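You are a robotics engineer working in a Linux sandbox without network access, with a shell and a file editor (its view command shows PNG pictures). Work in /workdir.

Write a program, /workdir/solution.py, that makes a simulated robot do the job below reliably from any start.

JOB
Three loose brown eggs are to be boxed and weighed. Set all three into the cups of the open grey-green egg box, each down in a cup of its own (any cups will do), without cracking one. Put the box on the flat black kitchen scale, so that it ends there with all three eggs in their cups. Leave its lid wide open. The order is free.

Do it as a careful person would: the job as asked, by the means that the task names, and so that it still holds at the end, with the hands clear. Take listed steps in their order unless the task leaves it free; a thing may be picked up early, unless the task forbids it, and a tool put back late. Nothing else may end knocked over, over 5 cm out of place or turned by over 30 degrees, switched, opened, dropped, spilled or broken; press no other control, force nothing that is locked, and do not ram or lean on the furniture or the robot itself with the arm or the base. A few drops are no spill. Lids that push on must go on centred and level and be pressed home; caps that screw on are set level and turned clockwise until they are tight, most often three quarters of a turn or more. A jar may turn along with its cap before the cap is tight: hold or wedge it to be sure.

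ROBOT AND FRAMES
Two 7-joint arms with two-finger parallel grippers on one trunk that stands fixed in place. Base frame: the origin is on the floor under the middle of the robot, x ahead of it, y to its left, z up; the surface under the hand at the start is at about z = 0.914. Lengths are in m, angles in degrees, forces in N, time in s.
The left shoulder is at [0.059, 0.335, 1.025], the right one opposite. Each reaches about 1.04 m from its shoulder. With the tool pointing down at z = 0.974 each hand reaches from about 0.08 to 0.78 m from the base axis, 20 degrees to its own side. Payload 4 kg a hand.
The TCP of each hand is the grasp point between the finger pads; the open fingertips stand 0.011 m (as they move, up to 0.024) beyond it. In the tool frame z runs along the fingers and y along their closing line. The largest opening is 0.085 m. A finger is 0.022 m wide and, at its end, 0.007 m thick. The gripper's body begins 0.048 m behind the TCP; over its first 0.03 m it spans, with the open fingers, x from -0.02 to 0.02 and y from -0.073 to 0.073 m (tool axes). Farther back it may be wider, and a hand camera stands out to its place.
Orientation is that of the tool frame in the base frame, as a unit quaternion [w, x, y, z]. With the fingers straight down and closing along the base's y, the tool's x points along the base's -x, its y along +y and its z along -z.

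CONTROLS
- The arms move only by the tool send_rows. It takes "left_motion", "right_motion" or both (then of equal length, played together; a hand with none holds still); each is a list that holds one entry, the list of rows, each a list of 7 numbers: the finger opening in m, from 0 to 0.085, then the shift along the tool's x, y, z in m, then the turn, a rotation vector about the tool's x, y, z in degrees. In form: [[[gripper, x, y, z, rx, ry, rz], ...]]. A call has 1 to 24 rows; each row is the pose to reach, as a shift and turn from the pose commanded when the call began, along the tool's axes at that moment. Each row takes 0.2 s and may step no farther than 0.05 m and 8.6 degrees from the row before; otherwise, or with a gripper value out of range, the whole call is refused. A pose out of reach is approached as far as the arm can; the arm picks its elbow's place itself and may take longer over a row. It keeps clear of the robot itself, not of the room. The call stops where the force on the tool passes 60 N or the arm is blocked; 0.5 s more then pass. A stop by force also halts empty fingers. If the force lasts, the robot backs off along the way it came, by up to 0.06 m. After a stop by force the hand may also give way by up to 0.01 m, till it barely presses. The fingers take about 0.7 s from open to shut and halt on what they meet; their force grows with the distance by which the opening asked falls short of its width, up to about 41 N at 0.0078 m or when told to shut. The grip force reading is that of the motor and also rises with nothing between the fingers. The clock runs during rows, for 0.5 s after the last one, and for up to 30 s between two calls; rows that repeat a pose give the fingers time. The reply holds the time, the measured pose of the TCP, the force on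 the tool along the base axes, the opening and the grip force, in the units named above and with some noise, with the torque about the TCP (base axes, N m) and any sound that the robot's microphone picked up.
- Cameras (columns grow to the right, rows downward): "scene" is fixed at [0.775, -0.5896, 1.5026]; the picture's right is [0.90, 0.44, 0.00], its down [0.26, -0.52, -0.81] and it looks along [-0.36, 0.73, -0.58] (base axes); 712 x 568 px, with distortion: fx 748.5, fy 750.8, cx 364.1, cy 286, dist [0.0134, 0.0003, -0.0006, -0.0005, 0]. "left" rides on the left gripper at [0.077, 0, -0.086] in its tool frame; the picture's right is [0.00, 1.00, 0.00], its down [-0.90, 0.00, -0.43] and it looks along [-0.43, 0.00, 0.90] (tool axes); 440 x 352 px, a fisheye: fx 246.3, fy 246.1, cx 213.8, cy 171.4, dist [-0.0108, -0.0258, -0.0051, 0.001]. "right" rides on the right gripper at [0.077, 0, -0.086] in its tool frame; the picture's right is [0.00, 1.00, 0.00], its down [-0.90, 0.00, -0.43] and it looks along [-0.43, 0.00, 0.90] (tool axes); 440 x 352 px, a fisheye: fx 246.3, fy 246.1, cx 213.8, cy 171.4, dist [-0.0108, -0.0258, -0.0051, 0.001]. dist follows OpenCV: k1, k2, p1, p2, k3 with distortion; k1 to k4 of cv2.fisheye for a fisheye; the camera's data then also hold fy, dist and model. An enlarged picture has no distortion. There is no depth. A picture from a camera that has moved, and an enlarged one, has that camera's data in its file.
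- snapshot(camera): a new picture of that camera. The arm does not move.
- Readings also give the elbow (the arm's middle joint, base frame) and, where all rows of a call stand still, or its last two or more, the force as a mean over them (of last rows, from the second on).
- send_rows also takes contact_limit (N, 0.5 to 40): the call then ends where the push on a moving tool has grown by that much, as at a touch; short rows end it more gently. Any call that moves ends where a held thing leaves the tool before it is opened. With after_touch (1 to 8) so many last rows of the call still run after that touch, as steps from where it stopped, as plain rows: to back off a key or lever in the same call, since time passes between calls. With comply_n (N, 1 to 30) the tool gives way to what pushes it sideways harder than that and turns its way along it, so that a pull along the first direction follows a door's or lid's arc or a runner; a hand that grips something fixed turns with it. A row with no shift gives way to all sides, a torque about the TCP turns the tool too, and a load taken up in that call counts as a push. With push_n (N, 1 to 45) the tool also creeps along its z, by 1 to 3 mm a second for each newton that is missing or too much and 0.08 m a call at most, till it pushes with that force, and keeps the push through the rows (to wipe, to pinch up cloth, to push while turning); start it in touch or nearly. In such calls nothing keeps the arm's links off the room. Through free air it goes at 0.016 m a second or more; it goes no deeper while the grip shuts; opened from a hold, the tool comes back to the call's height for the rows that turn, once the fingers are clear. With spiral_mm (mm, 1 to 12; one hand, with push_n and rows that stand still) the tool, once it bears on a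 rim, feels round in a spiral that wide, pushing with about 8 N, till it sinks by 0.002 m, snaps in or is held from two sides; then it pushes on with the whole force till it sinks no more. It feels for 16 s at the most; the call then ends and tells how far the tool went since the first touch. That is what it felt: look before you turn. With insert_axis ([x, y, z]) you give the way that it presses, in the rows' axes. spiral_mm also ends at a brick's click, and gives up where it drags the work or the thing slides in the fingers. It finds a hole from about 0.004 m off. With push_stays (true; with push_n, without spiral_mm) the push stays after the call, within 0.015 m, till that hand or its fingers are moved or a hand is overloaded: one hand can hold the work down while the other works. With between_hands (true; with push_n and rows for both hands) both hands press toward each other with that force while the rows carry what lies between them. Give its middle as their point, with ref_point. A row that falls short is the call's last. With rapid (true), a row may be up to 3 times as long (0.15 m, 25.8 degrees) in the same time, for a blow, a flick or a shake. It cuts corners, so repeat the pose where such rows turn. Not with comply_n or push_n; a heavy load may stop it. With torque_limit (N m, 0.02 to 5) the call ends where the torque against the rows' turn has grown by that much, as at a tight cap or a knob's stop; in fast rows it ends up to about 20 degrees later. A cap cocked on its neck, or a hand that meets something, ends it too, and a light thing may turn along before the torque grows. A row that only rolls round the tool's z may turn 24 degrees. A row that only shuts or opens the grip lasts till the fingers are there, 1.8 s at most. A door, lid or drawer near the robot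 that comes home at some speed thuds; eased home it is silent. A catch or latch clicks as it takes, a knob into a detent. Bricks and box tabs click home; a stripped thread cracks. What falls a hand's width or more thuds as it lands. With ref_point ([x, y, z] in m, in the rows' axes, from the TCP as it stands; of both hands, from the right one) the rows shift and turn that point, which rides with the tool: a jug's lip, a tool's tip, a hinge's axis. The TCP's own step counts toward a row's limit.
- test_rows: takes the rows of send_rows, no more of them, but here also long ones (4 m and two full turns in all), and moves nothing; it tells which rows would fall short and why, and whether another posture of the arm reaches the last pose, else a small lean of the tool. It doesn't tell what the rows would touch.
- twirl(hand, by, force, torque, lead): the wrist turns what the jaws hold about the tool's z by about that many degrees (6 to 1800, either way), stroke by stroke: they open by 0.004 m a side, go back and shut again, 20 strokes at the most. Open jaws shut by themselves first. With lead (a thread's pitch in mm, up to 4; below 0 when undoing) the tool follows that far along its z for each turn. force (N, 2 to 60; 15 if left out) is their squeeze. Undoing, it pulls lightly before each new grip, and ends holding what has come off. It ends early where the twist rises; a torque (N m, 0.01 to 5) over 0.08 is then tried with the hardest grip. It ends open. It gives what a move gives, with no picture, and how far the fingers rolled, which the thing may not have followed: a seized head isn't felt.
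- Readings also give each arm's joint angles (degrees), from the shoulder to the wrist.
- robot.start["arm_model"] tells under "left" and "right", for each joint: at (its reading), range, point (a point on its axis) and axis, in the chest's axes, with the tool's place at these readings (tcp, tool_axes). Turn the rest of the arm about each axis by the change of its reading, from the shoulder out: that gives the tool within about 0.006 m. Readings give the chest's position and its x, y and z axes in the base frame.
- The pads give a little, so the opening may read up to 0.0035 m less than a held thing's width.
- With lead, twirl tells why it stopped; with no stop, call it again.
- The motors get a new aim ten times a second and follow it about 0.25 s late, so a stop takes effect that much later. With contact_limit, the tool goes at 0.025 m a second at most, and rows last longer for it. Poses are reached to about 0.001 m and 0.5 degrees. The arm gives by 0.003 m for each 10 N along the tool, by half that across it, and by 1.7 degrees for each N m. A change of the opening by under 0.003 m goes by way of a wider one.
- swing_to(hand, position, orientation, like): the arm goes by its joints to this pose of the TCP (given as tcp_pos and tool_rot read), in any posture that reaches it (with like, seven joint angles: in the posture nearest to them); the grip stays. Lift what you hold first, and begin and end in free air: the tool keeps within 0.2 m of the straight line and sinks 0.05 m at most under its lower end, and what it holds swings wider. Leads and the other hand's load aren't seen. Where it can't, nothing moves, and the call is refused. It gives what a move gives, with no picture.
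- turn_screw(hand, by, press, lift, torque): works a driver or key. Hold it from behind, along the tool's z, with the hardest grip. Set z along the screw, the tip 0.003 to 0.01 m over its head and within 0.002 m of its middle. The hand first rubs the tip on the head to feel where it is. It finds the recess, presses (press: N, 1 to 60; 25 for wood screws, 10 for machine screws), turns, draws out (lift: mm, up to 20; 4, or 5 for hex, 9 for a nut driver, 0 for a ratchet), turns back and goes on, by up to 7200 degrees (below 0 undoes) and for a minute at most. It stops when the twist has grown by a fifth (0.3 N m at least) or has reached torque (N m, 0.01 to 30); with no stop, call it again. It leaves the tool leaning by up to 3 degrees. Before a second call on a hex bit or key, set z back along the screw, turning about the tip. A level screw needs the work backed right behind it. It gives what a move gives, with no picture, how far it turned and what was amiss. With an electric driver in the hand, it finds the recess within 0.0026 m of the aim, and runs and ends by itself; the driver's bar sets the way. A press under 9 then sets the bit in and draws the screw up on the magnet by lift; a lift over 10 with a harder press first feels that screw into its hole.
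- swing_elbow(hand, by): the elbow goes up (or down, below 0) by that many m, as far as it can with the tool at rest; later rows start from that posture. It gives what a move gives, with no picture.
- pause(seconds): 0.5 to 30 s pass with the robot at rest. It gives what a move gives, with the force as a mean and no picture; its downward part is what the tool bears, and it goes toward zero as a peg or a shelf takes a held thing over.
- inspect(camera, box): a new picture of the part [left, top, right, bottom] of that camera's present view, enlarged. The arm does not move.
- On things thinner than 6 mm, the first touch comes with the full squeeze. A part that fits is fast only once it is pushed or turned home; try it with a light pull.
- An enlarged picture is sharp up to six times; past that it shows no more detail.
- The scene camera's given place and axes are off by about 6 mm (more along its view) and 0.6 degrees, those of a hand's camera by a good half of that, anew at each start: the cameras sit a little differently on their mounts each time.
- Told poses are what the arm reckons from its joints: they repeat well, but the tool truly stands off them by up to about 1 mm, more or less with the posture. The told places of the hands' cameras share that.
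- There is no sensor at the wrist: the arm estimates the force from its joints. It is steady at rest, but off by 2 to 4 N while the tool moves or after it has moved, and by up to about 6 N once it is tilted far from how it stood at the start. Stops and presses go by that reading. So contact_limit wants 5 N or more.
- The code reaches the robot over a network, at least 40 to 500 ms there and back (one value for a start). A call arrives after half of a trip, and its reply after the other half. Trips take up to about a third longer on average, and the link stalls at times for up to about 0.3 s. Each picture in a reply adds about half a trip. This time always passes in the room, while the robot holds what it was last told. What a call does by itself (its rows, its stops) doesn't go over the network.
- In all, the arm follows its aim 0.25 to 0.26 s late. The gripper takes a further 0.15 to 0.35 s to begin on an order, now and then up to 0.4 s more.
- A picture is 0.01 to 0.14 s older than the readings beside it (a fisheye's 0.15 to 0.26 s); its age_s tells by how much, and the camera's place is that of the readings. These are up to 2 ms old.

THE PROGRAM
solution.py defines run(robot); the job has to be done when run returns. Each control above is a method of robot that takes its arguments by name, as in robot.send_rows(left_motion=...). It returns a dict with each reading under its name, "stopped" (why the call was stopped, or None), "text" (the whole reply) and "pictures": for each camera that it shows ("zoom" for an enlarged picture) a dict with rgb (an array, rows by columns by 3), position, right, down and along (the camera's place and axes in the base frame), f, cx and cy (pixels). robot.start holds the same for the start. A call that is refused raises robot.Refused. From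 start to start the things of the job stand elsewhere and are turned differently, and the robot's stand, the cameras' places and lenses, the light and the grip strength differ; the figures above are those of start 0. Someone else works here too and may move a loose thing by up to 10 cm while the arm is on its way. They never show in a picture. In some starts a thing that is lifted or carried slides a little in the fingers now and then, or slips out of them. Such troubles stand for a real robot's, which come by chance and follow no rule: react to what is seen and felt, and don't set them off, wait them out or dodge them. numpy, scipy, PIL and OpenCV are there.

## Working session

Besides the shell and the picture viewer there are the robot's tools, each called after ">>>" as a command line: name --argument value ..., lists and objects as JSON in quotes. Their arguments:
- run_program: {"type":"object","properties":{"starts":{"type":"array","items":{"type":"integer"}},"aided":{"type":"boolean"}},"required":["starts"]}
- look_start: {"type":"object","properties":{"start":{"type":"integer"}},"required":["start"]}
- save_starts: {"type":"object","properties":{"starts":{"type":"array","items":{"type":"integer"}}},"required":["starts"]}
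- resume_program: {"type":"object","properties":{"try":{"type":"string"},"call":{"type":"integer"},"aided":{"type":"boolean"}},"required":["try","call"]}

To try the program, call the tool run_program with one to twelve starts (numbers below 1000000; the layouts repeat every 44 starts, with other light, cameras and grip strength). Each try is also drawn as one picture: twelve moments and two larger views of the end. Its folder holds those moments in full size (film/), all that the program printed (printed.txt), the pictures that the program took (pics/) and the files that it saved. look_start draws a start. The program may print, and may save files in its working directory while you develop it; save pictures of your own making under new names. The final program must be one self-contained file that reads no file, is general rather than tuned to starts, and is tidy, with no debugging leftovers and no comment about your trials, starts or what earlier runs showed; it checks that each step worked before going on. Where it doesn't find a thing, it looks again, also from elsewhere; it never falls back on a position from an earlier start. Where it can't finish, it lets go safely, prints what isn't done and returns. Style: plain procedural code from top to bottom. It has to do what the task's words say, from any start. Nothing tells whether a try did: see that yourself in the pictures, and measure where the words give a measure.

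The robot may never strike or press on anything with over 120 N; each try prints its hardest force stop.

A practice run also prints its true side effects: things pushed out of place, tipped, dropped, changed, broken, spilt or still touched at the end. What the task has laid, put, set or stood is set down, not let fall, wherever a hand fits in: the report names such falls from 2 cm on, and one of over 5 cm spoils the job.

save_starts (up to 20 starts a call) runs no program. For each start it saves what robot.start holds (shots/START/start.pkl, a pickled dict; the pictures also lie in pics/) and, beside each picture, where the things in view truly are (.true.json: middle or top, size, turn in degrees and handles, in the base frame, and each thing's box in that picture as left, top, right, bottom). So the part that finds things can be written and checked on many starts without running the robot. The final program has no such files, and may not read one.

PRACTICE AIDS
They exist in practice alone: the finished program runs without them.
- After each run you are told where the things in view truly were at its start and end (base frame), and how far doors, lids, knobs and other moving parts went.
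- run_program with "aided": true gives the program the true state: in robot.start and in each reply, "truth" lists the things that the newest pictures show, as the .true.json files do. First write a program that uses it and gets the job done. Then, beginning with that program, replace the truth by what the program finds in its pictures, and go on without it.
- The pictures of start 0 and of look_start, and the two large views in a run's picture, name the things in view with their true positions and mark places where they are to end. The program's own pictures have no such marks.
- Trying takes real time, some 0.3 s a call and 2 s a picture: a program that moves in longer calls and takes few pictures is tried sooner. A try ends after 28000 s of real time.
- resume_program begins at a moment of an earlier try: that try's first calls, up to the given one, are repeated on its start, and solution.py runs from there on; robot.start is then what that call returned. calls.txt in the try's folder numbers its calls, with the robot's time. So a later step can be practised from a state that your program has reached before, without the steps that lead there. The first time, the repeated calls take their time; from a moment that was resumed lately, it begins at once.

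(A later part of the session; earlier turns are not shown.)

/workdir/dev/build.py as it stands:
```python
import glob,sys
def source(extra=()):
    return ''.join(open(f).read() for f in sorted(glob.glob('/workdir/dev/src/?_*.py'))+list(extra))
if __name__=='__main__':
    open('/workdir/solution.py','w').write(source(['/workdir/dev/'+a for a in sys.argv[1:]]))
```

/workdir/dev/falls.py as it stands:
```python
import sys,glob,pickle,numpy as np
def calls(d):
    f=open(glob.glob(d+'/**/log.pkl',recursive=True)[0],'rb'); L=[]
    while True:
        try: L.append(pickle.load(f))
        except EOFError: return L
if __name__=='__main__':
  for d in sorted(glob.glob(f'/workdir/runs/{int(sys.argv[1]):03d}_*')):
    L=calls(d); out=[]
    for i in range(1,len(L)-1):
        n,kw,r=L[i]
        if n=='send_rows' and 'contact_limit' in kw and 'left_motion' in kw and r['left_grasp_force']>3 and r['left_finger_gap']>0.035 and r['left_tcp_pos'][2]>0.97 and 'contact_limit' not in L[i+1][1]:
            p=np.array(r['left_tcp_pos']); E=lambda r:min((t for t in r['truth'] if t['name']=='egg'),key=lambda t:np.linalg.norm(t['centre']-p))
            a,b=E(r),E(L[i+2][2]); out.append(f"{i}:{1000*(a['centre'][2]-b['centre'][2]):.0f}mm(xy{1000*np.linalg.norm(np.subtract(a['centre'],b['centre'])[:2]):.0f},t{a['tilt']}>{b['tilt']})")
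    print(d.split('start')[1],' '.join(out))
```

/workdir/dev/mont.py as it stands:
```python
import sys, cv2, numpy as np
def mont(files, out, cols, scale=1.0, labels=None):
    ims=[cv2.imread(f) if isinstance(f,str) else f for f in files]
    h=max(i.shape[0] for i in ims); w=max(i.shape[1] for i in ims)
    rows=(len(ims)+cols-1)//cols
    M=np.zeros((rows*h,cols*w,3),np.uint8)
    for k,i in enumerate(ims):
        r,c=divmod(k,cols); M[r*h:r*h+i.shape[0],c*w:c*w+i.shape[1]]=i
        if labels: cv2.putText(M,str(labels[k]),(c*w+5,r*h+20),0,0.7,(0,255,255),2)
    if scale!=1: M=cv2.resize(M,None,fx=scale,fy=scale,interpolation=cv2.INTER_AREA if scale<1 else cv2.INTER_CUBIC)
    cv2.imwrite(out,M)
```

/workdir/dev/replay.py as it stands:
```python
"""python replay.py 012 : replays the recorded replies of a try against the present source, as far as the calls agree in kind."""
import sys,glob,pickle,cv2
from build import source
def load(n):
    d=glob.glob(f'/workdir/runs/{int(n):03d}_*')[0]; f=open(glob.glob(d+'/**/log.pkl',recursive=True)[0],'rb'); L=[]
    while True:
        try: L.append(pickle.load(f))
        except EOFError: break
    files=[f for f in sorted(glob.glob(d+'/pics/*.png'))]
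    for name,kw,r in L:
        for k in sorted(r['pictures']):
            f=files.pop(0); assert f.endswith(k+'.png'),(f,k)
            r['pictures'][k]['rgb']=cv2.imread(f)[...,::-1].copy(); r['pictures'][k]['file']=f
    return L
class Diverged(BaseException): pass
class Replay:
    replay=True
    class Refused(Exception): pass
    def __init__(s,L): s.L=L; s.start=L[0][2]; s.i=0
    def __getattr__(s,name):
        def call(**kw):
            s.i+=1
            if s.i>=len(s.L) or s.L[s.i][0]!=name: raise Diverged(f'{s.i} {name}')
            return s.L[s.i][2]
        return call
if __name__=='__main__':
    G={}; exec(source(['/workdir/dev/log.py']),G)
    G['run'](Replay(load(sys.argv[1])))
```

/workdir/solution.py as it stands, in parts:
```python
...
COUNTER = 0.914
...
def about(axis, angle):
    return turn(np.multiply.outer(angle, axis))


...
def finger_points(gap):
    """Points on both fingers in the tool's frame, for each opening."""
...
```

```bash
cd /workdir/dev; python build.py log.py; ls /workdir/runs/019_start101/film; python - <<'E'
import cv2,json,numpy as np
d='/workdir/runs/019_start101/pics/'
a=cv2.imread(d+'100_left.png'); print(open(d+'100_left.json').read())
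cv2.imwrite('a.png',cv2.resize(a,None,fx=2,fy=2,interpolation=cv2.INTER_CUBIC))
E
```

```text
00_0s.png
01_23s.png
02_51s.png
03_81s.png
04_110s.png
05_140s.png
06_175s.png
07_220s.png
08_273s.png
09_364s.png
10_451s.png
11_530s.png
{"position": [0.4642, -0.2672, 1.0562], "right": [0.3559, -0.8944, 0.2709], "down": [-0.6898, -0.0558, 0.7218], "along": [-0.6305, -0.4437, -0.6368], "f": 246.3, "cx": 213.8, "cy": 171.4, "fy": 246.1, "dist": [-0.0108, -0.0258, -0.0051, 0.001], "model": "fisheye", "age_s": 0.184}
```

>>> run_program --starts '[101]' --aided true

```text
start 101: the program ran to its end; ended at 185 s after 104 calls; force stops 0; side effects: none; picture: runs/020_start101/film.png
truly, at the start (base frame, m): egg middle [0.592, 0.104, 0.933], turned 149.0 degrees; egg box middle [0.595, -0.134, 0.943], turned 129.0 degrees; egg middle [0.388, -0.035, 0.941], turned 94.0 degrees; egg middle [0.365, -0.324, 0.933], turned 130.0 degrees; kitchen scale pan top [0.673, 0.23, 0.932], turned -90.0 degrees; egg box lid middle [0.507, -0.206, 0.935], turned to 150.0 degrees (shut 0.0, open 150.0); trivet middle [0.44, 0.62, 0.923], turned -90.0 degrees; tea towel middle [0.399, 0.31, 0.917], its own corners [[0.304, 0.172, 0.915], [0.31, 0.171, 0.917], [0.31, 0.181, 0.918], [0.307, 0.183, 0.919]], 26% lying open; skimmer middle [0.715, -0.385, 0.923], turned 1.0 degrees; oven glove middle [0.699, 0.471, 0.928], turned 5.0 degrees
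truly, at the end (base frame, m): egg middle [0.692, 0.28, 0.963], turned -93.0 degrees; egg box middle [0.673, 0.228, 0.949], turned -135.0 degrees; egg middle [0.654, 0.175, 0.964], turned 141.0 degrees; egg middle [0.619, 0.211, 0.962], turned -164.0 degrees; kitchen scale pan top [0.673, 0.23, 0.932], turned -90.0 degrees; kitchen scale tare button middle [0.569, 0.175, 0.933], slid to -0.0 (shut 0.0, open 0.002); tea towel middle [0.399, 0.31, 0.917], its own corners [[0.304, 0.172, 0.915], [0.31, 0.171, 0.917], [0.31, 0.181, 0.918], [0.307, 0.183, 0.919]], 26% lying open
truly, parts that move: egg box lid turns from 0 (shut) to 150 (open) degrees: 150 at the start, 150 to 150 on the way, 150 at the end; kitchen scale tare button slides from 0 (shut) to 2 (open) mm: -0 at the start, -0 to -0 on the way, -0 at the end; dial turns from 0 (shut) to 355 (open) degrees: 0 at the start, 0 to 0 on the way, 0 at the end; tomato ketchup bottle flip lid turns from 0 (shut) to 150 (open) degrees: -0 at the start, -0 to -0 on the way, -0 at the end
The box is on the scale with all three eggs in their cups.
```

View /workdir/dev/a.png

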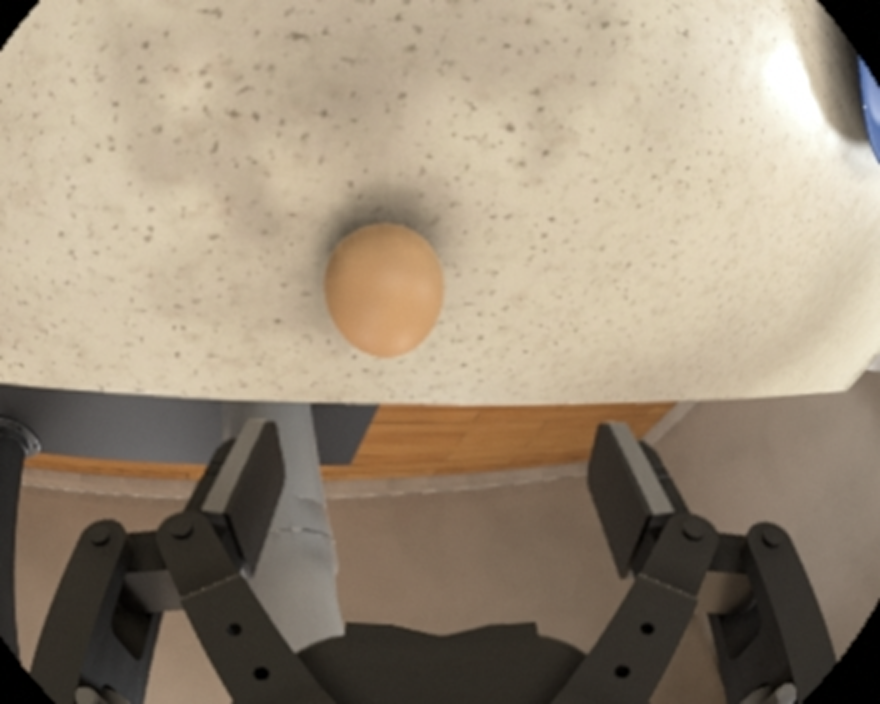

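```bash
cd /workdir/dev; cat > probe.py <<'E'
def run(robot):
    s=robot.start
    print(s['text'][:1500])
    r=robot.snapshot(camera='left')
    print([ (t['name'],t['centre'],t.get('tilt'),t.get('yaw')) for t in r['truth'] if t['name']=='egg'])
    robot.inspect(camera='scene',box=[60,400,360,568])
E
cp probe.py /workdir/solution.py; grep -n "" /workdir/runs/020_start101/log.txt | cut -c1-230 | sed -n 28,75p
```

```text
28:[48 85s] carry_egg (0s) ([0.687, 0.287, 0.991, 13.331, -23.42, -240.351], np.int64(0)) box [0.673, 0.228, 0.932] y-135 t16 m0.87 err[0, 0, -2] y-0 t0
29:[51 91s] lower (0s) True off [0.2, 0.1, 0.5] gap 41.0 F 9.2 w [0.6, 1.0, -0.5]
30:[53 95s] set_egg_down (0s) True
31:[59 101s] survey (1s) None 
32:     scale [0.655, 0.228, 0.914] y-0 m0.68 err[0, -2, 0]
33:     box [0.671, 0.224, 0.932] y-135 t-0 m0.82 err[-2, -4, 0] y-0 t-0
34:     egg [0.691, 0.275, 0.97] ax[-0.0, 0.0, -1.0] m0.98 err[-1, -5, 2] 10d cup 0
35:     egg [0.387, -0.037, 0.935] ax[-0.0, -0.0, 1.0] m0.99 err[-1, -2, 0] 1d cup None
36:     egg [0.369, -0.324, 0.934] ax[-0.9, -0.4, -0.1] m0.98 err[-1, -2, 0] 16d cup None
37:[59 101s] next_plan (0s) egg left final=True cost 5.2 grip [0.37, -0.32, 0.95, -16.56, -22.58, -161.57] place [0.61, 0.2, 0.99, 33.54, 33.17, -135.32] cup 2
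38:[62 111s] look_at_egg (0s) [0.371, -0.322, 0.934] ax[-0.9, -0.4, -0.1] m1.00 err[1, 0, 0] 16d
39:[65 118s] lower (0s) True off [0.2, -0.3, -0.5] gap 59.3 F 0.1 w [1.8, -0.8, 0.4]
40:[67 120s] grip_egg (0s) True gap 41.7 F 14.6 w [1.4, -0.8, 0.0]
41:[68 122s] take_egg (0s) egg left final=True cost 3.3 grip [0.37, -0.32, 0.95, -16.54, -22.59, -161.77] place [0.61, 0.2, 0.99, 32.98, 32.61, -135.32] cup 2
42:[71 128s] look_at_held_egg (0s) True [0.618, 0.206, 1.041] ax[-0.2, -0.1, -1.0] m0.00 err[0, 0, 0] 17d in hand [1.3, -0.3, 15.2] gap 41.3 F 10.9 w [-1.5, 2.5, -1.5]
43:[71 128s] look_at_box (0s) True m0.85 s0.93
44:[71 128s] carry_egg (0s) ([0.614, 0.206, 0.991, 31.305, 17.829, -150.338], np.int64(2)) box [0.673, 0.227, 0.932] y-135 t-0 m0.84 err[0, -1, 0] y-0 t-0
45:[74 134s] lower (0s) True off [0.3, 0.7, 0.3] gap 41.3 F 11.4 w [-0.8, 0.5, 0.6]
46:[76 137s] set_egg_down (0s) True
47:[82 144s] survey (1s) None 
48:     scale [0.655, 0.228, 0.914] y-0 m0.68 err[0, -2, 0]
49:     box [0.672, 0.224, 0.932] y-135 t-0 m0.81 err[-1, -4, 0] y-0 t-0
50:     egg [0.692, 0.275, 0.97] ax[-0.0, 0.0, -1.0] m0.98 err[0, -5, 1] 10d cup 0
51:     egg [0.62, 0.209, 0.969] ax[-0.0, 0.0, -1.0] m0.99 err[1, -2, 1] 17d cup 2
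52:     egg [0.387, -0.037, 0.935] ax[-0.0, -0.0, 1.0] m0.99 err[-1, -2, 0] 1d cup None
53:[82 144s] next_plan (0s) egg left final=True cost 2.8 grip [0.39, -0.04, 0.95, 0.0, 0.0, -276.8] place [0.65, 0.17, 0.99, 0.53, -0.54, -225.48] cup 5
54:[85 153s] look_at_egg (0s) [0.388, -0.036, 0.935] ax[-0.0, -0.0, 1.0] m1.00 err[0, -1, 0] 1d
55:[88 160s] lower (0s) True off [-0.5, 0.3, -0.5] gap 60.1 F 0.1 w [1.0, 1.2, 0.2]
56:[90 162s] grip_egg (0s) True gap 41.3 F 12.2 w [1.3, 1.5, 0.7]
57:[91 164s] take_egg (0s) egg left final=True cost 1.2 grip [0.39, -0.04, 0.95, 0.0, 0.0, -271.53] place [0.65, 0.17, 0.99, 0.73, -0.74, -225.48] cup 5
58:[93 168s] look_at_held_egg (0s) True [0.654, 0.17, 1.035] ax[-0.0, 0.0, 1.0] m0.00 err[0, -1, 0] 2d in hand [0.7, 0.1, 12.9] gap 41.3 F 12.2 w [-0.4, 1.2, -1.7]
59:[93 168s] look_at_box (0s) True m0.83 s0.94
60:[93 168s] carry_egg (0s) ([0.656, 0.174, 0.989, -0.598, 0.609, -225.521], np.int64(5)) box [0.674, 0.226, 0.932] y-136 t-0 m0.82 err[1, -2, 0] y-1 t-0
61:[96 173s] lower (0s) True off [0.1, -0.3, 0.0] gap 41.3 F 11.8 w [1.1, 1.4, -0.7]
62:[98 176s] set_egg_down (0s) True
63:[104 183s] survey (1s) None 
64:     scale [0.655, 0.228, 0.914] y-0 m0.68 err[0, -2, 0]
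65:     box [0.673, 0.224, 0.932] y-135 t-0 m0.81 err[0, -4, 0] y-0 t-0
66:     egg [0.693, 0.276, 0.97] ax[-0.0, 0.0, -1.0] m0.98 err[1, -4, 1] 10d cup 0
67:     egg [0.621, 0.209, 0.969] ax[-0.0, 0.0, -1.0] m1.00 err[2, -2, 1] 17d cup 2
68:     egg [0.654, 0.171, 0.959] ax[-0.0, 0.0, 1.0] m0.99 err[0, -4, 0] 3d cup 5
```

>>> resume_program --try "019_start101" --call 82 --aided true

```text
start 101: the program ran to its end; ended at 153 s after 2 calls; force stops 0; side effects: none; picture: runs/021_start101/film.png
truly, at the start (base frame, m): egg middle [0.592, 0.104, 0.933], turned 149.0 degrees; egg box middle [0.595, -0.134, 0.943], turned 129.0 degrees; egg middle [0.388, -0.035, 0.941], turned 94.0 degrees; egg middle [0.365, -0.324, 0.933], turned 130.0 degrees; kitchen scale pan top [0.673, 0.23, 0.932], turned -90.0 degrees; egg box lid middle [0.507, -0.206, 0.935], turned to 150.0 degrees (shut 0.0, open 150.0); trivet middle [0.44, 0.62, 0.923], turned -90.0 degrees; tea towel middle [0.399, 0.31, 0.917], its own corners [[0.304, 0.172, 0.915], [0.31, 0.171, 0.917], [0.31, 0.181, 0.918], [0.307, 0.183, 0.919]], 26% lying open; skimmer middle [0.715, -0.385, 0.923], turned 1.0 degrees; oven glove middle [0.699, 0.471, 0.928], turned 5.0 degrees
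truly, at the end (base frame, m): egg middle [0.692, 0.281, 0.963], turned -106.0 degrees; egg box middle [0.673, 0.227, 0.949], turned -134.0 degrees; egg middle [0.388, -0.035, 0.941], turned 94.0 degrees; egg middle [0.365, -0.324, 0.933], turned 130.0 degrees; kitchen scale pan top [0.673, 0.23, 0.932], turned -90.0 degrees; skimmer middle [0.715, -0.385, 0.923], turned 1.0 degrees; raw chicken nugget middle [0.6, -0.57, 0.933], turned -89.0 degrees; raw chicken nugget middle [0.642, -0.536, 0.933], turned 94.0 degrees; raw chicken nugget middle [0.69, -0.536, 0.933], turned -87.0 degrees; dinner plate middle [0.665, -0.57, 0.926], turned -90.0 degrees; raw chicken nugget middle [0.642, -0.604, 0.933], turned -93.0 degrees; raw chicken nugget middle [0.691, -0.605, 0.932], turned 87.0 degrees; raw chicken nugget middle [0.733, -0.57, 0.934], turned 91.0 degrees
truly, parts that move: egg box lid turns from 0 (shut) to 150 (open) degrees: 150 at the start, 150 to 150 on the way, 150 at the end; kitchen scale tare button slides from 0 (shut) to 2 (open) mm: -0 at the start, -0 to -0 on the way, -0 at the end; dial turns from 0 (shut) to 355 (open) degrees: 0 at the start, 0 to 0 on the way, 0 at the end; tomato ketchup bottle flip lid turns from 0 (shut) to 150 (open) degrees: -0 at the start, -0 to -0 on the way, -0 at the end; right cupboard door turns from 0 (shut) to 108 (open) degrees: 0 at the start, 0 to 0 on the way, 0 at the end
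clock: 151.7
left_tcp_pos: [0.374, -0.3162, 0.9496]
left_tool_rot: [0.172, 0.959, 0.151, -0.17]
left_wrist_force: [0.2, 1.3, -0.4]
left_ft_torque: [-0.27, -0.03, 0.17]
left_finger_gap: 0.0601
left_grasp_force: 0.1
left_joint angles: [-114.4, -62.6, -124.1, 39.2, -75.4, 93.0, -53.3]
left_elbow: [0.201, -0.0192, 1.2141]
right_tcp_pos: [0.3603, -0.5507, 1.2994]
right_tool_rot: [0.011, 0.953, 0.045, 0.301]
right_wrist_force: [-1.0, 1.0, 1.3]
right_ft_torque: [0.0, 0.21, -0.26]
right_finger_gap: 0.085
right_grasp_force: 0.0
right_joint angles: [-62.6, -5.6, -1.0, 75.3, -30.7, 91.9, 60.8]
right_elbow: [0.036, -0.2961, 1.444]
left joints allow a turn about the tool's z of: [230.0, -120.0]
chest position: [-0.0001, 0.0, 1.0249]
chest axes: [[1.0, 0.0, 0.0], [0.0, 1.0, -0.0001], [0.0, 0.0001, 1.0]]
[('egg', [0.692, 0.281, 0.963], 170, -106.0), ('egg', [0.388, -0.035, 0.941], 0, 94.0), ('egg', [0.365, -0.324, 0.933], 95, 130.0)]
```

>>> resume_program --try "019_start101" --call 83 --aided true

```text
start 101: the program ran to its end; ended at 154 s after 2 calls; force stops 0; side effects: eggs egg3 broken; picture: runs/022_start101/film.png
truly, at the start (base frame, m): egg middle [0.592, 0.104, 0.933], turned 149.0 degrees; egg box middle [0.595, -0.134, 0.943], turned 129.0 degrees; egg middle [0.388, -0.035, 0.941], turned 94.0 degrees; egg middle [0.365, -0.324, 0.933], turned 130.0 degrees; kitchen scale pan top [0.673, 0.23, 0.932], turned -90.0 degrees; egg box lid middle [0.507, -0.206, 0.935], turned to 150.0 degrees (shut 0.0, open 150.0); trivet middle [0.44, 0.62, 0.923], turned -90.0 degrees; tea towel middle [0.399, 0.31, 0.917], its own corners [[0.304, 0.172, 0.915], [0.31, 0.171, 0.917], [0.31, 0.181, 0.918], [0.307, 0.183, 0.919]], 26% lying open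; skimmer middle [0.715, -0.385, 0.923], turned 1.0 degrees; oven glove middle [0.699, 0.471, 0.928], turned 5.0 degrees
truly, at the end (base frame, m): egg middle [0.692, 0.281, 0.963], turned -106.0 degrees; egg box middle [0.673, 0.227, 0.949], turned -134.0 degrees; egg middle [0.388, -0.035, 0.941], turned 94.0 degrees; egg middle [7.975, -53.261, -60.003], turned 130.0 degrees; kitchen scale pan top [0.673, 0.23, 0.932], turned -90.0 degrees; skimmer middle [0.715, -0.385, 0.923], turned 1.0 degrees; raw chicken nugget middle [0.6, -0.57, 0.933], turned -89.0 degrees; raw chicken nugget middle [0.642, -0.536, 0.933], turned 94.0 degrees; raw chicken nugget middle [0.69, -0.536, 0.933], turned -87.0 degrees; dinner plate middle [0.665, -0.57, 0.926], turned -90.0 degrees; raw chicken nugget middle [0.642, -0.604, 0.933], turned -93.0 degrees; raw chicken nugget middle [0.691, -0.605, 0.932], turned 87.0 degrees; raw chicken nugget middle [0.733, -0.57, 0.934], turned 91.0 degrees
truly, parts that move: egg box lid turns from 0 (shut) to 150 (open) degrees: 150 at the start, 150 to 150 on the way, 150 at the end
clock: 153.0
left_tcp_pos: [0.3737, -0.3165, 0.9495]
left_tool_rot: [0.171, 0.958, 0.152, -0.171]
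left_wrist_force: [0.5, 1.4, -0.7]
left_mean force: [0.4, 1.33, -0.63]
left_ft_torque: [-0.3, 0.09, 0.06]
left_finger_gap: 0.0417
left_grasp_force: 15.0
left_joint angles: [-114.4, -62.6, -124.1, 39.1, -75.4, 93.0, -53.5]
left_elbow: [0.2009, -0.0193, 1.2139]
right_tcp_pos: [0.3604, -0.5504, 1.2994]
right_tool_rot: [0.011, 0.953, 0.044, 0.301]
right_wrist_force: [-1.7, 0.7, 1.4]
right_mean force: [-1.45, 0.6, 1.25]
right_ft_torque: [0.07, 0.11, -0.26]
right_finger_gap: 0.085
right_grasp_force: 0.0
right_joint angles: [-62.6, -5.6, -1.0, 75.3, -30.7, 91.9, 60.8]
right_elbow: [0.0361, -0.296, 1.4441]
left joints allow a turn about the tool's z of: [230.0, -120.0]
chest position: [-0.0001, -0.0001, 1.0249]
chest axes: [[1.0, 0.0, 0.0], [0.0, 1.0, 0.0], [0.0, 0.0, 1.0]]
[('egg', [0.692, 0.281, 0.963], 170, -106.0), ('egg', [0.388, -0.035, 0.941], 0, 94.0), ('egg', [7.975, -53.261, -60.003], 95, 130.0)]
```

>>> resume_program --try "019_start101" --call 84 --aided true

```text
start 101: the program ran to its end; ended at 155 s after 2 calls; force stops 0; side effects: eggs egg3 broken; picture: runs/023_start101/film.png
truly, at the start (base frame, m): egg middle [0.592, 0.104, 0.933], turned 149.0 degrees; egg box middle [0.595, -0.134, 0.943], turned 129.0 degrees; egg middle [0.388, -0.035, 0.941], turned 94.0 degrees; egg middle [0.365, -0.324, 0.933], turned 130.0 degrees; kitchen scale pan top [0.673, 0.23, 0.932], turned -90.0 degrees; egg box lid middle [0.507, -0.206, 0.935], turned to 150.0 degrees (shut 0.0, open 150.0); trivet middle [0.44, 0.62, 0.923], turned -90.0 degrees; tea towel middle [0.399, 0.31, 0.917], its own corners [[0.304, 0.172, 0.915], [0.31, 0.171, 0.917], [0.31, 0.181, 0.918], [0.307, 0.183, 0.919]], 26% lying open; skimmer middle [0.715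, -0.385, 0.923], turned 1.0 degrees; oven glove middle [0.699, 0.471, 0.928], turned 5.0 degrees
truly, at the end (base frame, m): egg middle [0.692, 0.281, 0.963], turned -106.0 degrees; egg box middle [0.673, 0.227, 0.949], turned -134.0 degrees; egg middle [0.388, -0.035, 0.941], turned 94.0 degrees; egg middle [7.975, -53.261, -60.003], turned 130.0 degrees; kitchen scale pan top [0.673, 0.23, 0.932], turned -90.0 degrees; skimmer middle [0.715, -0.385, 0.923], turned 1.0 degrees; raw chicken nugget middle [0.6, -0.57, 0.933], turned -89.0 degrees; raw chicken nugget middle [0.642, -0.536, 0.933], turned 94.0 degrees; raw chicken nugget middle [0.69, -0.536, 0.933], turned -87.0 degrees; dinner plate middle [0.665, -0.57, 0.926], turned -90.0 degrees; raw chicken nugget middle [0.642, -0.604, 0.933], turned -93.0 degrees; raw chicken nugget middle [0.691, -0.605, 0.932], turned 87.0 degrees; raw chicken nugget middle [0.733, -0.57, 0.934], turned 91.0 degrees
truly, parts that move: egg box lid turns from 0 (shut) to 150 (open) degrees: 150 at the start, 150 to 150 on the way, 150 at the end
clock: 154.0
left_tcp_pos: [0.3736, -0.3164, 0.9493]
left_tool_rot: [0.171, 0.958, 0.152, -0.171]
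left_wrist_force: [1.1, 1.2, -0.8]
left_ft_torque: [-0.43, -0.03, 0.1]
left_finger_gap: 0.041
left_grasp_force: 0.1
left_joint angles: [-114.4, -62.6, -124.0, 39.1, -75.4, 93.0, -53.5]
left_elbow: [0.201, -0.0192, 1.2141]
right_tcp_pos: [0.3603, -0.5507, 1.2994]
right_tool_rot: [0.011, 0.953, 0.045, 0.301]
right_wrist_force: [-1.4, 1.1, 1.5]
right_ft_torque: [-0.02, 0.16, -0.33]
right_finger_gap: 0.085
right_grasp_force: 0.0
right_joint angles: [-62.6, -5.6, -1.0, 75.3, -30.7, 91.9, 60.8]
right_elbow: [0.036, -0.2961, 1.444]
left joints allow a turn about the tool's z of: [230.0, -120.0]
chest position: [-0.0001, -0.0001, 1.0249]
chest axes: [[1.0, 0.0, 0.0], [0.0, 1.0, 0.0], [0.0, 0.0, 1.0]]
heard: crash
stopped in row 1 (left hand): the held thing left the tool; the commanded pose is now the measured one
[('egg', [0.692, 0.281, 0.963], 170, -106.0), ('egg', [0.388, -0.035, 0.941], 0, 94.0), ('egg', [7.975, -53.261, -60.003], 95, 130.0)]
```

```bash
cd /workdir/dev; cat > probe.py <<'E'
def run(robot):
    g=0.046
    while g>0.033:
        r=robot.send_rows(left_motion=[[[g,0,0,0,0,0,0]]])
        r2=robot.pause(seconds=1.5)
        print(f"{g*1000:.1f}: gap {r['left_finger_gap']*1000:.1f} F {r['left_grasp_force']} -> {r2['left_grasp_force']} t{r['clock']}", 'CRASH' if 'crash' in r['text']+r2['text'] else '', r['stopped'] or '')
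        if 'crash' in r['text']+r2['text']: break
        g-=0.0005
E
cp probe.py /workdir/solution.py
python - <<'E'
import glob,numpy as np
from falls import calls
rows=[]
for run in (15,17,18,20):
  for d in sorted(glob.glob(f'/workdir/runs/{run:03d}_*')):
    L=calls(d); out=[]
    for i in range(1,len(L)):
        n,kw,r=L[i]
        if n=='send_rows':
            h='left' if 'left_motion' in kw else 'right'; m=kw[h+'_motion'][0]
            if len(m)==1 and 0.03<m[0][0]<0.058 and r[h+'_grasp_force']>1.5 and L[i-1][2].get(h+'_grasp_force',9)<4.6:
                out.append(f"{m[0][0]*1000:.1f}/{r[h+'_finger_gap']*1000:.1f}/{r[h+'_grasp_force']}")
    print(d.split('start')[1],' '.join(out))
E
```

```text
56 40.5/40.9/1.6 37.4/40.9/17.7 37.3/40.9/16.6 40.4/40.9/1.6 37.3/40.9/17.1 37.3/40.3/12.3 37.3/40.3/11.9
57 37.3/40.8/9.3 38.0/41.6/10.9 37.3/40.8/11.6
58 37.3/40.3/12.6 40.5/41.4/4.0 37.4/41.4/18.6 37.3/40.7/13.1 40.4/41.0/2.0 37.3/41.0/18.6
59 37.3/40.3/4.9 37.3/41.3/7.8 37.3/40.8/7.2 37.3/40.8/7.6
60 37.3/40.3/8.9 37.3/40.8/9.0 37.4/40.0/6.3
61 37.3/41.3/18.1 40.4/40.8/1.8 37.3/40.8/15.0 37.3/40.8/14.1 37.3/41.3/15.5
62 40.4/41.0/1.9 37.3/41.0/11.8 37.3/40.7/7.7 37.3/40.3/7.5 37.3/40.3/6.9
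63 37.3/40.8/9.3 37.3/40.3/7.8 40.5/42.1/2.2 37.4/42.1/12.0
64 37.3/40.5/7.9 37.3/40.5/12.1 40.5/41.6/3.2 37.4/41.6/12.9
65 37.3/40.1/4.7 37.7/40.5/5.8 40.4/41.1/2.0 37.3/41.1/8.0
66 37.3/41.3/10.5 37.3/39.5/7.7 37.3/40.9/9.3
67 37.3/40.8/8.1 37.4/41.6/9.8 37.3/39.6/4.1 34.2/39.6/13.5 37.3/40.4/7.2
68 37.3/41.8/8.7 40.5/41.0/1.6 37.4/41.0/8.5 37.3/40.0/4.2 34.2/40.0/11.4 37.3/40.0/3.9 34.2/40.0/11.6
69 41.0/41.5/1.6 37.9/41.5/10.7 37.3/40.3/6.8 37.3/40.3/7.7 37.3/40.3/7.6
70 37.3/40.8/12.6 40.4/41.6/2.7 37.3/41.2/15.1 37.3/40.4/9.0 37.3/40.8/12.3
71 37.3/40.7/11.8 37.3/40.5/9.5 40.5/41.1/2.0 37.4/41.1/11.9
72 37.3/40.8/17.3 37.3/40.5/13.7 37.3/40.5/13.8 37.3/40.8/16.6 37.3/40.8/14.9
73 40.4/40.8/1.8 37.3/40.8/11.6 40.4/42.0/3.6 37.3/41.5/16.0 37.3/40.4/8.6
74 37.3/40.9/11.1 37.3/40.3/11.4 37.3/40.3/10.2 37.3/39.9/6.5
75 37.3/40.8/16.6 37.3/40.5/12.1 40.4/41.5/4.4 37.3/41.5/21.3
76 40.4/41.2/1.9 37.3/41.2/17.8 37.3/40.4/15.3 37.3/40.0/14.8 37.3/40.4/12.5
77 37.3/40.8/5.8 37.3/40.8/5.6 40.5/41.5/1.8 37.4/41.5/9.0
78 37.3/41.1/11.0 37.3/40.7/10.4 37.3/39.6/4.6 37.3/40.5/8.9
79 37.3/41.1/11.5 37.3/41.1/14.0 37.3/40.5/11.8 37.3/40.5/9.1
80 40.4/40.8/1.7 37.3/40.8/18.1 40.4/41.1/2.7 37.3/41.1/18.7 40.4/41.5/4.2 37.3/41.5/23.6 40.4/41.1/2.0 37.3/41.1/18.5
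81 37.3/40.9/16.7 40.4/41.2/2.0 37.3/40.9/16.0 37.3/40.3/11.7 37.4/40.9/16.9
82 
83 37.3/40.0/8.3 38.0/41.6/13.4 37.3/40.9/13.0
84 40.4/41.7/1.7 37.3/41.7/9.2 37.3/41.1/9.0 37.3/39.9/5.4 37.3/39.9/5.2
85 37.3/40.3/8.2 37.3/40.1/5.3 37.3/40.8/6.7
86 40.4/41.3/2.4 37.3/41.3/11.2 40.4/40.8/1.6 37.3/40.8/10.9 37.3/40.4/9.7 37.3/40.4/10.9 37.3/40.4/11.2
87 37.3/41.2/12.4 40.6/41.6/2.9 37.5/41.2/14.8 37.3/39.6/6.3 37.3/40.5/11.0
101 37.3/41.0/8.7 40.4/42.1/3.9 37.3/41.7/14.6 37.3/41.3/12.2
```

>>> resume_program --try "019_start101" --call 82

```text
start 101: the program ran to its end; ended at 243 s after 52 calls; force stops 0; side effects: eggs egg3 is still touched; picture: runs/024_start101/film.png
truly, at the start (base frame, m): egg middle [0.592, 0.104, 0.933], turned 149.0 degrees; egg box middle [0.595, -0.134, 0.943], turned 129.0 degrees; egg middle [0.388, -0.035, 0.941], turned 94.0 degrees; egg middle [0.365, -0.324, 0.933], turned 130.0 degrees; kitchen scale pan top [0.673, 0.23, 0.932], turned -90.0 degrees; egg box lid middle [0.507, -0.206, 0.935], turned to 150.0 degrees (shut 0.0, open 150.0); trivet middle [0.44, 0.62, 0.923], turned -90.0 degrees; tea towel middle [0.399, 0.31, 0.917], its own corners [[0.304, 0.172, 0.915], [0.31, 0.171, 0.917], [0.31, 0.181, 0.918], [0.307, 0.183, 0.919]], 26% lying open; skimmer middle [0.715, -0.385, 0.923], turned 1.0 degrees; oven glove middle [0.699, 0.471, 0.928], turned 5.0 degrees
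truly, at the end (base frame, m): egg middle [0.692, 0.281, 0.963], turned -106.0 degrees; egg box middle [0.673, 0.227, 0.949], turned -134.0 degrees; egg middle [0.388, -0.035, 0.941], turned 94.0 degrees; egg middle [0.366, -0.324, 0.933], turned 130.0 degrees; kitchen scale pan top [0.673, 0.23, 0.932], turned -90.0 degrees; skimmer middle [0.715, -0.385, 0.923], turned 1.0 degrees; raw chicken nugget middle [0.6, -0.57, 0.933], turned -89.0 degrees; raw chicken nugget middle [0.642, -0.536, 0.933], turned 94.0 degrees; raw chicken nugget middle [0.69, -0.536, 0.933], turned -87.0 degrees; dinner plate middle [0.665, -0.57, 0.926], turned -90.0 degrees; raw chicken nugget middle [0.642, -0.604, 0.933], turned -93.0 degrees; raw chicken nugget middle [0.691, -0.605, 0.932], turned 87.0 degrees; raw chicken nugget middle [0.733, -0.57, 0.934], turned 91.0 degrees
truly, parts that move: egg box lid turns from 0 (shut) to 150 (open) degrees: 150 at the start, 150 to 150 on the way, 150 at the end
46.0: gap 46.0 F 0.0 -> 0.1 t153.0  
45.5: gap 46.0 F 0.0 -> 0.1 t156.3  
45.0: gap 46.0 F 0.1 -> 0.1 t159.6  
44.5: gap 44.9 F 0.0 -> 0.1 t163.4  
44.0: gap 44.9 F 0.1 -> 0.1 t166.6  
43.5: gap 44.1 F 0.0 -> 0.0 t170.8  
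43.0: gap 42.9 F 0.1 -> 0.0 t174.6  
42.5: gap 42.9 F 0.0 -> 0.0 t177.9  
42.0: gap 42.9 F 0.1 -> 0.0 t181.1  
41.5: gap 42.1 F 0.0 -> 0.1 t185.4  
41.0: gap 42.1 F 0.1 -> 0.0 t188.7  
40.5: gap 42.1 F 3.4 -> 2.7 t192.6  
40.0: gap 42.1 F 3.5 -> 3.7 t195.9  
39.5: gap 42.1 F 7.1 -> 6.8 t199.3  
39.0: gap 42.1 F 6.9 -> 6.4 t202.6  
38.5: gap 42.1 F 10.9 -> 10.9 t206.3  
38.0: gap 42.1 F 11.6 -> 10.9 t209.6  
37.5: gap 42.1 F 15.5 -> 15.1 t213.3  
37.0: gap 42.1 F 15.5 -> 15.4 t216.5  
36.5: gap 42.1 F 20.0 -> 20.3 t220.3  
36.0: gap 42.1 F 20.2 -> 20.2 t223.5  
35.5: gap 42.1 F 23.8 -> 23.8 t227.3  
35.0: gap 42.1 F 24.0 -> 24.5 t230.6  
34.5: gap 42.1 F 23.7 -> 23.9 t233.8  
34.0: gap 42.1 F 23.8 -> 24.3 t237.2  
33.5: gap 42.1 F 32.2 -> 32.3 t240.9
```

```bash
cd /workdir/dev; cat > probe.py <<'E'
def run(robot):
    for g in (0.0404,0.06,0.0404,0.06,0.0404,0.06,0.0373,0.06,0.0373,0.06,0.035,0.06,0.035):
        r=robot.send_rows(left_motion=[[[g,0,0,0,0,0,0]]])
        r2=robot.pause(seconds=0.5)
        print(f"{g*1000:.1f}: gap {r['left_finger_gap']*1000:.1f} F {r['left_grasp_force']} -> {r2['left_grasp_force']} t{r['clock']}", 'CRASH' if 'crash' in r['text']+r2['text'] else '', r['stopped'] or '')
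        if 'crash' in r['text']+r2['text']: break
E
cp probe.py /workdir/solution.py; ls -la /workdir/runs/022_start101 /workdir/runs/022_start101/pics | head -40; tail -5 /workdir/runs/022_start101/calls.txt
```

```text
/workdir/runs/022_start101:
total 892
drwxr-xr-x  4 agent agent   4096 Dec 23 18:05 .
drwxr-xr-x 79 agent agent   4096 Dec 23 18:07 ..
-rw-r--r--  1 agent agent   1670 Jan  1  1970 calls.txt
drwxr-xr-x  2 agent agent   4096 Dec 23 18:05 film
-rw-r--r--  1 agent agent 884409 Jan  1  1970 film.png
drwxr-xr-x  2 agent agent   4096 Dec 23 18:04 pics
-rw-r--r--  1 agent agent   1010 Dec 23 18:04 printed.txt
-rw-r--r--  1 agent agent    258 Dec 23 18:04 solution.py

/workdir/runs/022_start101/pics:
total 792
drwxr-xr-x 2 agent agent   4096 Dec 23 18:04 .
drwxr-xr-x 4 agent agent   4096 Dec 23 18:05 ..
-rw-r--r-- 1 agent agent    278 Jan  1  1970 108_left.json
-rw-r--r-- 1 agent agent 167932 Jan  1  1970 108_left.png
-rw-r--r-- 1 agent agent    199 Jan  1  1970 109_zoom.json
-rw-r--r-- 1 agent agent 625205 Jan  1  1970 109_zoom.png
81 149.1 s send_rows
82 151.7 s send_rows
83 153.0 s send_rows
84 153.3 s snapshot
85 153.8 s inspect
```

>>> resume_program --try "019_start101" --call 82

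```text
start 101: the program ran to its end; ended at 154 s after 2 calls; force stops 0; side effects: eggs egg3 broken; picture: runs/025_start101/film.png
truly, at the start (base frame, m): egg middle [0.592, 0.104, 0.933], turned 149.0 degrees; egg box middle [0.595, -0.134, 0.943], turned 129.0 degrees; egg middle [0.388, -0.035, 0.941], turned 94.0 degrees; egg middle [0.365, -0.324, 0.933], turned 130.0 degrees; kitchen scale pan top [0.673, 0.23, 0.932], turned -90.0 degrees; egg box lid middle [0.507, -0.206, 0.935], turned to 150.0 degrees (shut 0.0, open 150.0); trivet middle [0.44, 0.62, 0.923], turned -90.0 degrees; tea towel middle [0.399, 0.31, 0.917], its own corners [[0.304, 0.172, 0.915], [0.31, 0.171, 0.917], [0.31, 0.181, 0.918], [0.307, 0.183, 0.919]], 26% lying open; skimmer middle [0.715, -0.385, 0.923], turned 1.0 degrees; oven glove middle [0.699, 0.471, 0.928], turned 5.0 degrees
truly, at the end (base frame, m): egg middle [0.692, 0.281, 0.963], turned -106.0 degrees; egg box middle [0.673, 0.227, 0.949], turned -134.0 degrees; egg middle [0.388, -0.035, 0.941], turned 94.0 degrees; egg middle [7.975, -53.261, -60.003], turned 130.0 degrees; kitchen scale pan top [0.673, 0.23, 0.932], turned -90.0 degrees; skimmer middle [0.715, -0.385, 0.923], turned 1.0 degrees; raw chicken nugget middle [0.6, -0.57, 0.933], turned -89.0 degrees; raw chicken nugget middle [0.642, -0.536, 0.933], turned 94.0 degrees; raw chicken nugget middle [0.69, -0.536, 0.933], turned -87.0 degrees; dinner plate middle [0.665, -0.57, 0.926], turned -90.0 degrees; raw chicken nugget middle [0.642, -0.604, 0.933], turned -93.0 degrees; raw chicken nugget middle [0.691, -0.605, 0.932], turned 87.0 degrees; raw chicken nugget middle [0.733, -0.57, 0.934], turned 91.0 degrees
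truly, parts that move: egg box lid turns from 0 (shut) to 150 (open) degrees: 150 at the start, 150 to 150 on the way, 150 at the end
40.4: gap 41.7 F 14.7 -> 0.1 t153.0 CRASH
```

```bash
cd /workdir/dev; cat > probe.py <<'E'
def run(robot):
    robot.pause(seconds=0.53)
    out=[]
    for g in (0.0404,0.06)*14:
        r=robot.send_rows(left_motion=[[[g,0,0,0,0,0,0]]])
        if g<0.05:
            r2=robot.pause(seconds=0.5)
            out.append(f"{r['left_finger_gap']*1000:.1f}/{r['left_grasp_force']}>{r2['left_grasp_force']}")
            if 'crash' in r['text']+r2['text']: out.append('CRASH'); break
    print(*out)
E
cp probe.py /workdir/solution.py
```

```text
(no output)
```

>>> resume_program --try "019_start101" --call 82

```text
start 101: the program ran to its end; ended at 156 s after 3 calls; force stops 0; side effects: eggs egg3 broken; picture: runs/026_start101/film.png
truly, at the start (base frame, m): egg middle [0.592, 0.104, 0.933], turned 149.0 degrees; egg box middle [0.595, -0.134, 0.943], turned 129.0 degrees; egg middle [0.388, -0.035, 0.941], turned 94.0 degrees; egg middle [0.365, -0.324, 0.933], turned 130.0 degrees; kitchen scale pan top [0.673, 0.23, 0.932], turned -90.0 degrees; egg box lid middle [0.507, -0.206, 0.935], turned to 150.0 degrees (shut 0.0, open 150.0); trivet middle [0.44, 0.62, 0.923], turned -90.0 degrees; tea towel middle [0.399, 0.31, 0.917], its own corners [[0.304, 0.172, 0.915], [0.31, 0.171, 0.917], [0.31, 0.181, 0.918], [0.307, 0.183, 0.919]], 26% lying open; skimmer middle [0.715, -0.385, 0.923], turned 1.0 degrees; oven glove middle [0.699, 0.471, 0.928], turned 5.0 degrees
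truly, at the end (base frame, m): egg middle [0.692, 0.281, 0.963], turned -106.0 degrees; egg box middle [0.673, 0.227, 0.949], turned -134.0 degrees; egg middle [0.388, -0.035, 0.941], turned 94.0 degrees; egg middle [7.975, -53.261, -60.003], turned 130.0 degrees; kitchen scale pan top [0.673, 0.23, 0.932], turned -90.0 degrees; skimmer middle [0.715, -0.385, 0.923], turned 1.0 degrees; raw chicken nugget middle [0.6, -0.57, 0.933], turned -89.0 degrees; raw chicken nugget middle [0.642, -0.536, 0.933], turned 94.0 degrees; raw chicken nugget middle [0.69, -0.536, 0.933], turned -87.0 degrees; dinner plate middle [0.665, -0.57, 0.926], turned -90.0 degrees; raw chicken nugget middle [0.642, -0.604, 0.933], turned -93.0 degrees; raw chicken nugget middle [0.691, -0.605, 0.932], turned 87.0 degrees; raw chicken nugget middle [0.733, -0.57, 0.934], turned 91.0 degrees
truly, parts that move: egg box lid turns from 0 (shut) to 150 (open) degrees: 150 at the start, 150 to 150 on the way, 150 at the end
30.0/0.1>0.0 CRASH
```

```bash
cd /workdir/dev; python - <<'E'
from hook import *
p=np.array([0.374,-0.3162,0.9496]); w,x,y,z=0.172,0.959,0.151,-0.17
R=Rotation.from_quat([x,y,z,w]).as_matrix(); print(R)
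a=about(Z,130)@about(X,95)@Z; print(a)
for a in (a,a*(-1,-1,1)):
  c=np.array([0.365,-0.324,0.933])-0.0055*a
  print('ring centre in tool',1000*R.T@(c-p),'axis',R.T@a)
for g in (0.06,0.05,0.042):
  P=p+finger_points(g)@R.T; print(g,'lowest finger over counter',1000*(P[:,2].min()-COUNTER))
E
cat > probe.py <<'E'
def run(robot):
    out=[]
    for g in (0.056,0.052,0.048,0.0445,0.0404,0.06,0.0404,0.06,0.0404,0.06,0.0404):
        r=robot.send_rows(left_motion=[[[g,0,0,0,0,0,0]]])
        r2=robot.pause(seconds=0.5)
        s=robot.snapshot(camera='left')
        e=[t['centre'] for t in s['truth'] if t['name']=='egg'][-1]
        print(f"{g*1000:.1f}: {r['left_finger_gap']*1000:.1f}/{r['left_grasp_force']}>{r2['left_grasp_force']} w{r2['left_wrist_force']} {e}")
        if 'crash' in r['text']+r2['text']: print('CRASH'); break
E
cp probe.py /workdir/solution.py
```

```text
[[ 0.897  0.348 -0.274]
 [ 0.231 -0.895 -0.381]
 [-0.378  0.278 -0.883]]
[ 0.763  0.64  -0.087]
ring centre in tool [-8.361  1.061 22.163] axis [ 0.865 -0.332 -0.376]
ring centre in tool [ 0.793 -2.326 17.182] axis [-0.799  0.284  0.53 ]
0.06 lowest finger over counter 4.369590575504012
0.05 lowest finger over counter 4.043800288920818
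0.042 lowest finger over counter 3.783168059654396
```

>>> resume_program --try "019_start101" --call 82 --aided true

```text
start 101: the program ran to its end; ended at 186 s after 33 calls; force stops 0; side effects: eggs egg3 is still touched; picture: runs/027_start101/film.png
truly, at the start (base frame, m): egg middle [0.592, 0.104, 0.933], turned 149.0 degrees; egg box middle [0.595, -0.134, 0.943], turned 129.0 degrees; egg middle [0.388, -0.035, 0.941], turned 94.0 degrees; egg middle [0.365, -0.324, 0.933], turned 130.0 degrees; kitchen scale pan top [0.673, 0.23, 0.932], turned -90.0 degrees; egg box lid middle [0.507, -0.206, 0.935], turned to 150.0 degrees (shut 0.0, open 150.0); trivet middle [0.44, 0.62, 0.923], turned -90.0 degrees; tea towel middle [0.399, 0.31, 0.917], its own corners [[0.304, 0.172, 0.915], [0.31, 0.171, 0.917], [0.31, 0.181, 0.918], [0.307, 0.183, 0.919]], 26% lying open; skimmer middle [0.715, -0.385, 0.923], turned 1.0 degrees; oven glove middle [0.699, 0.471, 0.928], turned 5.0 degrees
truly, at the end (base frame, m): egg middle [0.692, 0.281, 0.963], turned -106.0 degrees; egg box middle [0.673, 0.227, 0.949], turned -134.0 degrees; egg middle [0.388, -0.035, 0.941], turned 94.0 degrees; egg middle [0.366, -0.324, 0.933], turned 130.0 degrees; kitchen scale pan top [0.673, 0.23, 0.932], turned -90.0 degrees; skimmer middle [0.715, -0.385, 0.923], turned 1.0 degrees; raw chicken nugget middle [0.6, -0.57, 0.933], turned -89.0 degrees; raw chicken nugget middle [0.642, -0.536, 0.933], turned 94.0 degrees; raw chicken nugget middle [0.69, -0.536, 0.933], turned -87.0 degrees; dinner plate middle [0.665, -0.57, 0.926], turned -90.0 degrees; raw chicken nugget middle [0.642, -0.604, 0.933], turned -93.0 degrees; raw chicken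 nugget middle [0.691, -0.605, 0.932], turned 87.0 degrees; raw chicken nugget middle [0.733, -0.57, 0.934], turned 91.0 degrees
truly, parts that move: egg box lid turns from 0 (shut) to 150 (open) degrees: 150 at the start, 150 to 150 on the way, 150 at the end
56.0: 56.2/0.0>0.1 w[0.5, 1.3, -0.9] [0.365, -0.324, 0.933]
52.0: 51.9/0.0>0.1 w[0.3, 1.1, -0.9] [0.365, -0.324, 0.933]
48.0: 48.0/0.0>0.1 w[0.6, 1.5, -0.9] [0.365, -0.324, 0.933]
44.5: 44.9/0.1>0.0 w[0.3, 1.5, -0.2] [0.365, -0.324, 0.933]
40.4: 42.1/3.9>3.0 w[0.1, 1.4, -0.2] [0.366, -0.324, 0.933]
60.0: 60.5/0.0>0.1 w[0.0, 1.6, -0.6] [0.366, -0.324, 0.933]
40.4: 42.1/3.8>4.0 w[0.1, 1.7, -0.6] [0.366, -0.324, 0.933]
60.0: 60.5/0.0>0.0 w[0.1, 1.7, -0.8] [0.366, -0.324, 0.933]
40.4: 42.1/4.3>4.0 w[0.4, 1.7, -0.8] [0.366, -0.324, 0.933]
60.0: 60.5/0.1>0.0 w[0.5, 1.5, -0.8] [0.366, -0.324, 0.933]
40.4: 42.1/3.9>4.0 w[0.7, 1.9, -0.8] [0.366, -0.324, 0.933]
```

```bash
cd /workdir/dev; cat > probe.py <<'E'
def run(robot):
    def rows(R): return robot.send_rows(left_motion=[R])
    for mode in ('staged','fast'):
      out=[]
      for d in (0,0.0015,-0.0015,0.003,-0.003,0.002,-0.002,0.0045,-0.0045,0.001,-0.001,0.0025,-0.0025):
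        rows([[0.06,0,0,0,0,0,0],[0.06,0,d,0,0,0,0],[0.06,0,d,0,0,0,0]])
        t=''
        if mode=='staged':
            r=rows([[g,0,0,0,0,0,0] for g in (0.0559,0.0528,0.0497,0.0466,0.0435)]); t+=r['text']; out.append(f"|{d*1000:.1f}: {r['left_finger_gap']*1000:.1f}/{r['left_grasp_force']}")
        else: out.append(f"|{d*1000:.1f}:")
        for g in (0.0404,0.0373):
            r=rows([[g,0,0,0,0,0,0]]); t+=r['text']; out.append(f"{r['left_finger_gap']*1000:.1f}/{r['left_grasp_force']}")
        t+=robot.pause(seconds=0.5)['text']
        if 'crash' in t: print(mode,*out,'CRASH'); return
      print(mode,*out)
E
cp probe.py /workdir/solution.py
```

```text
(no output)
```

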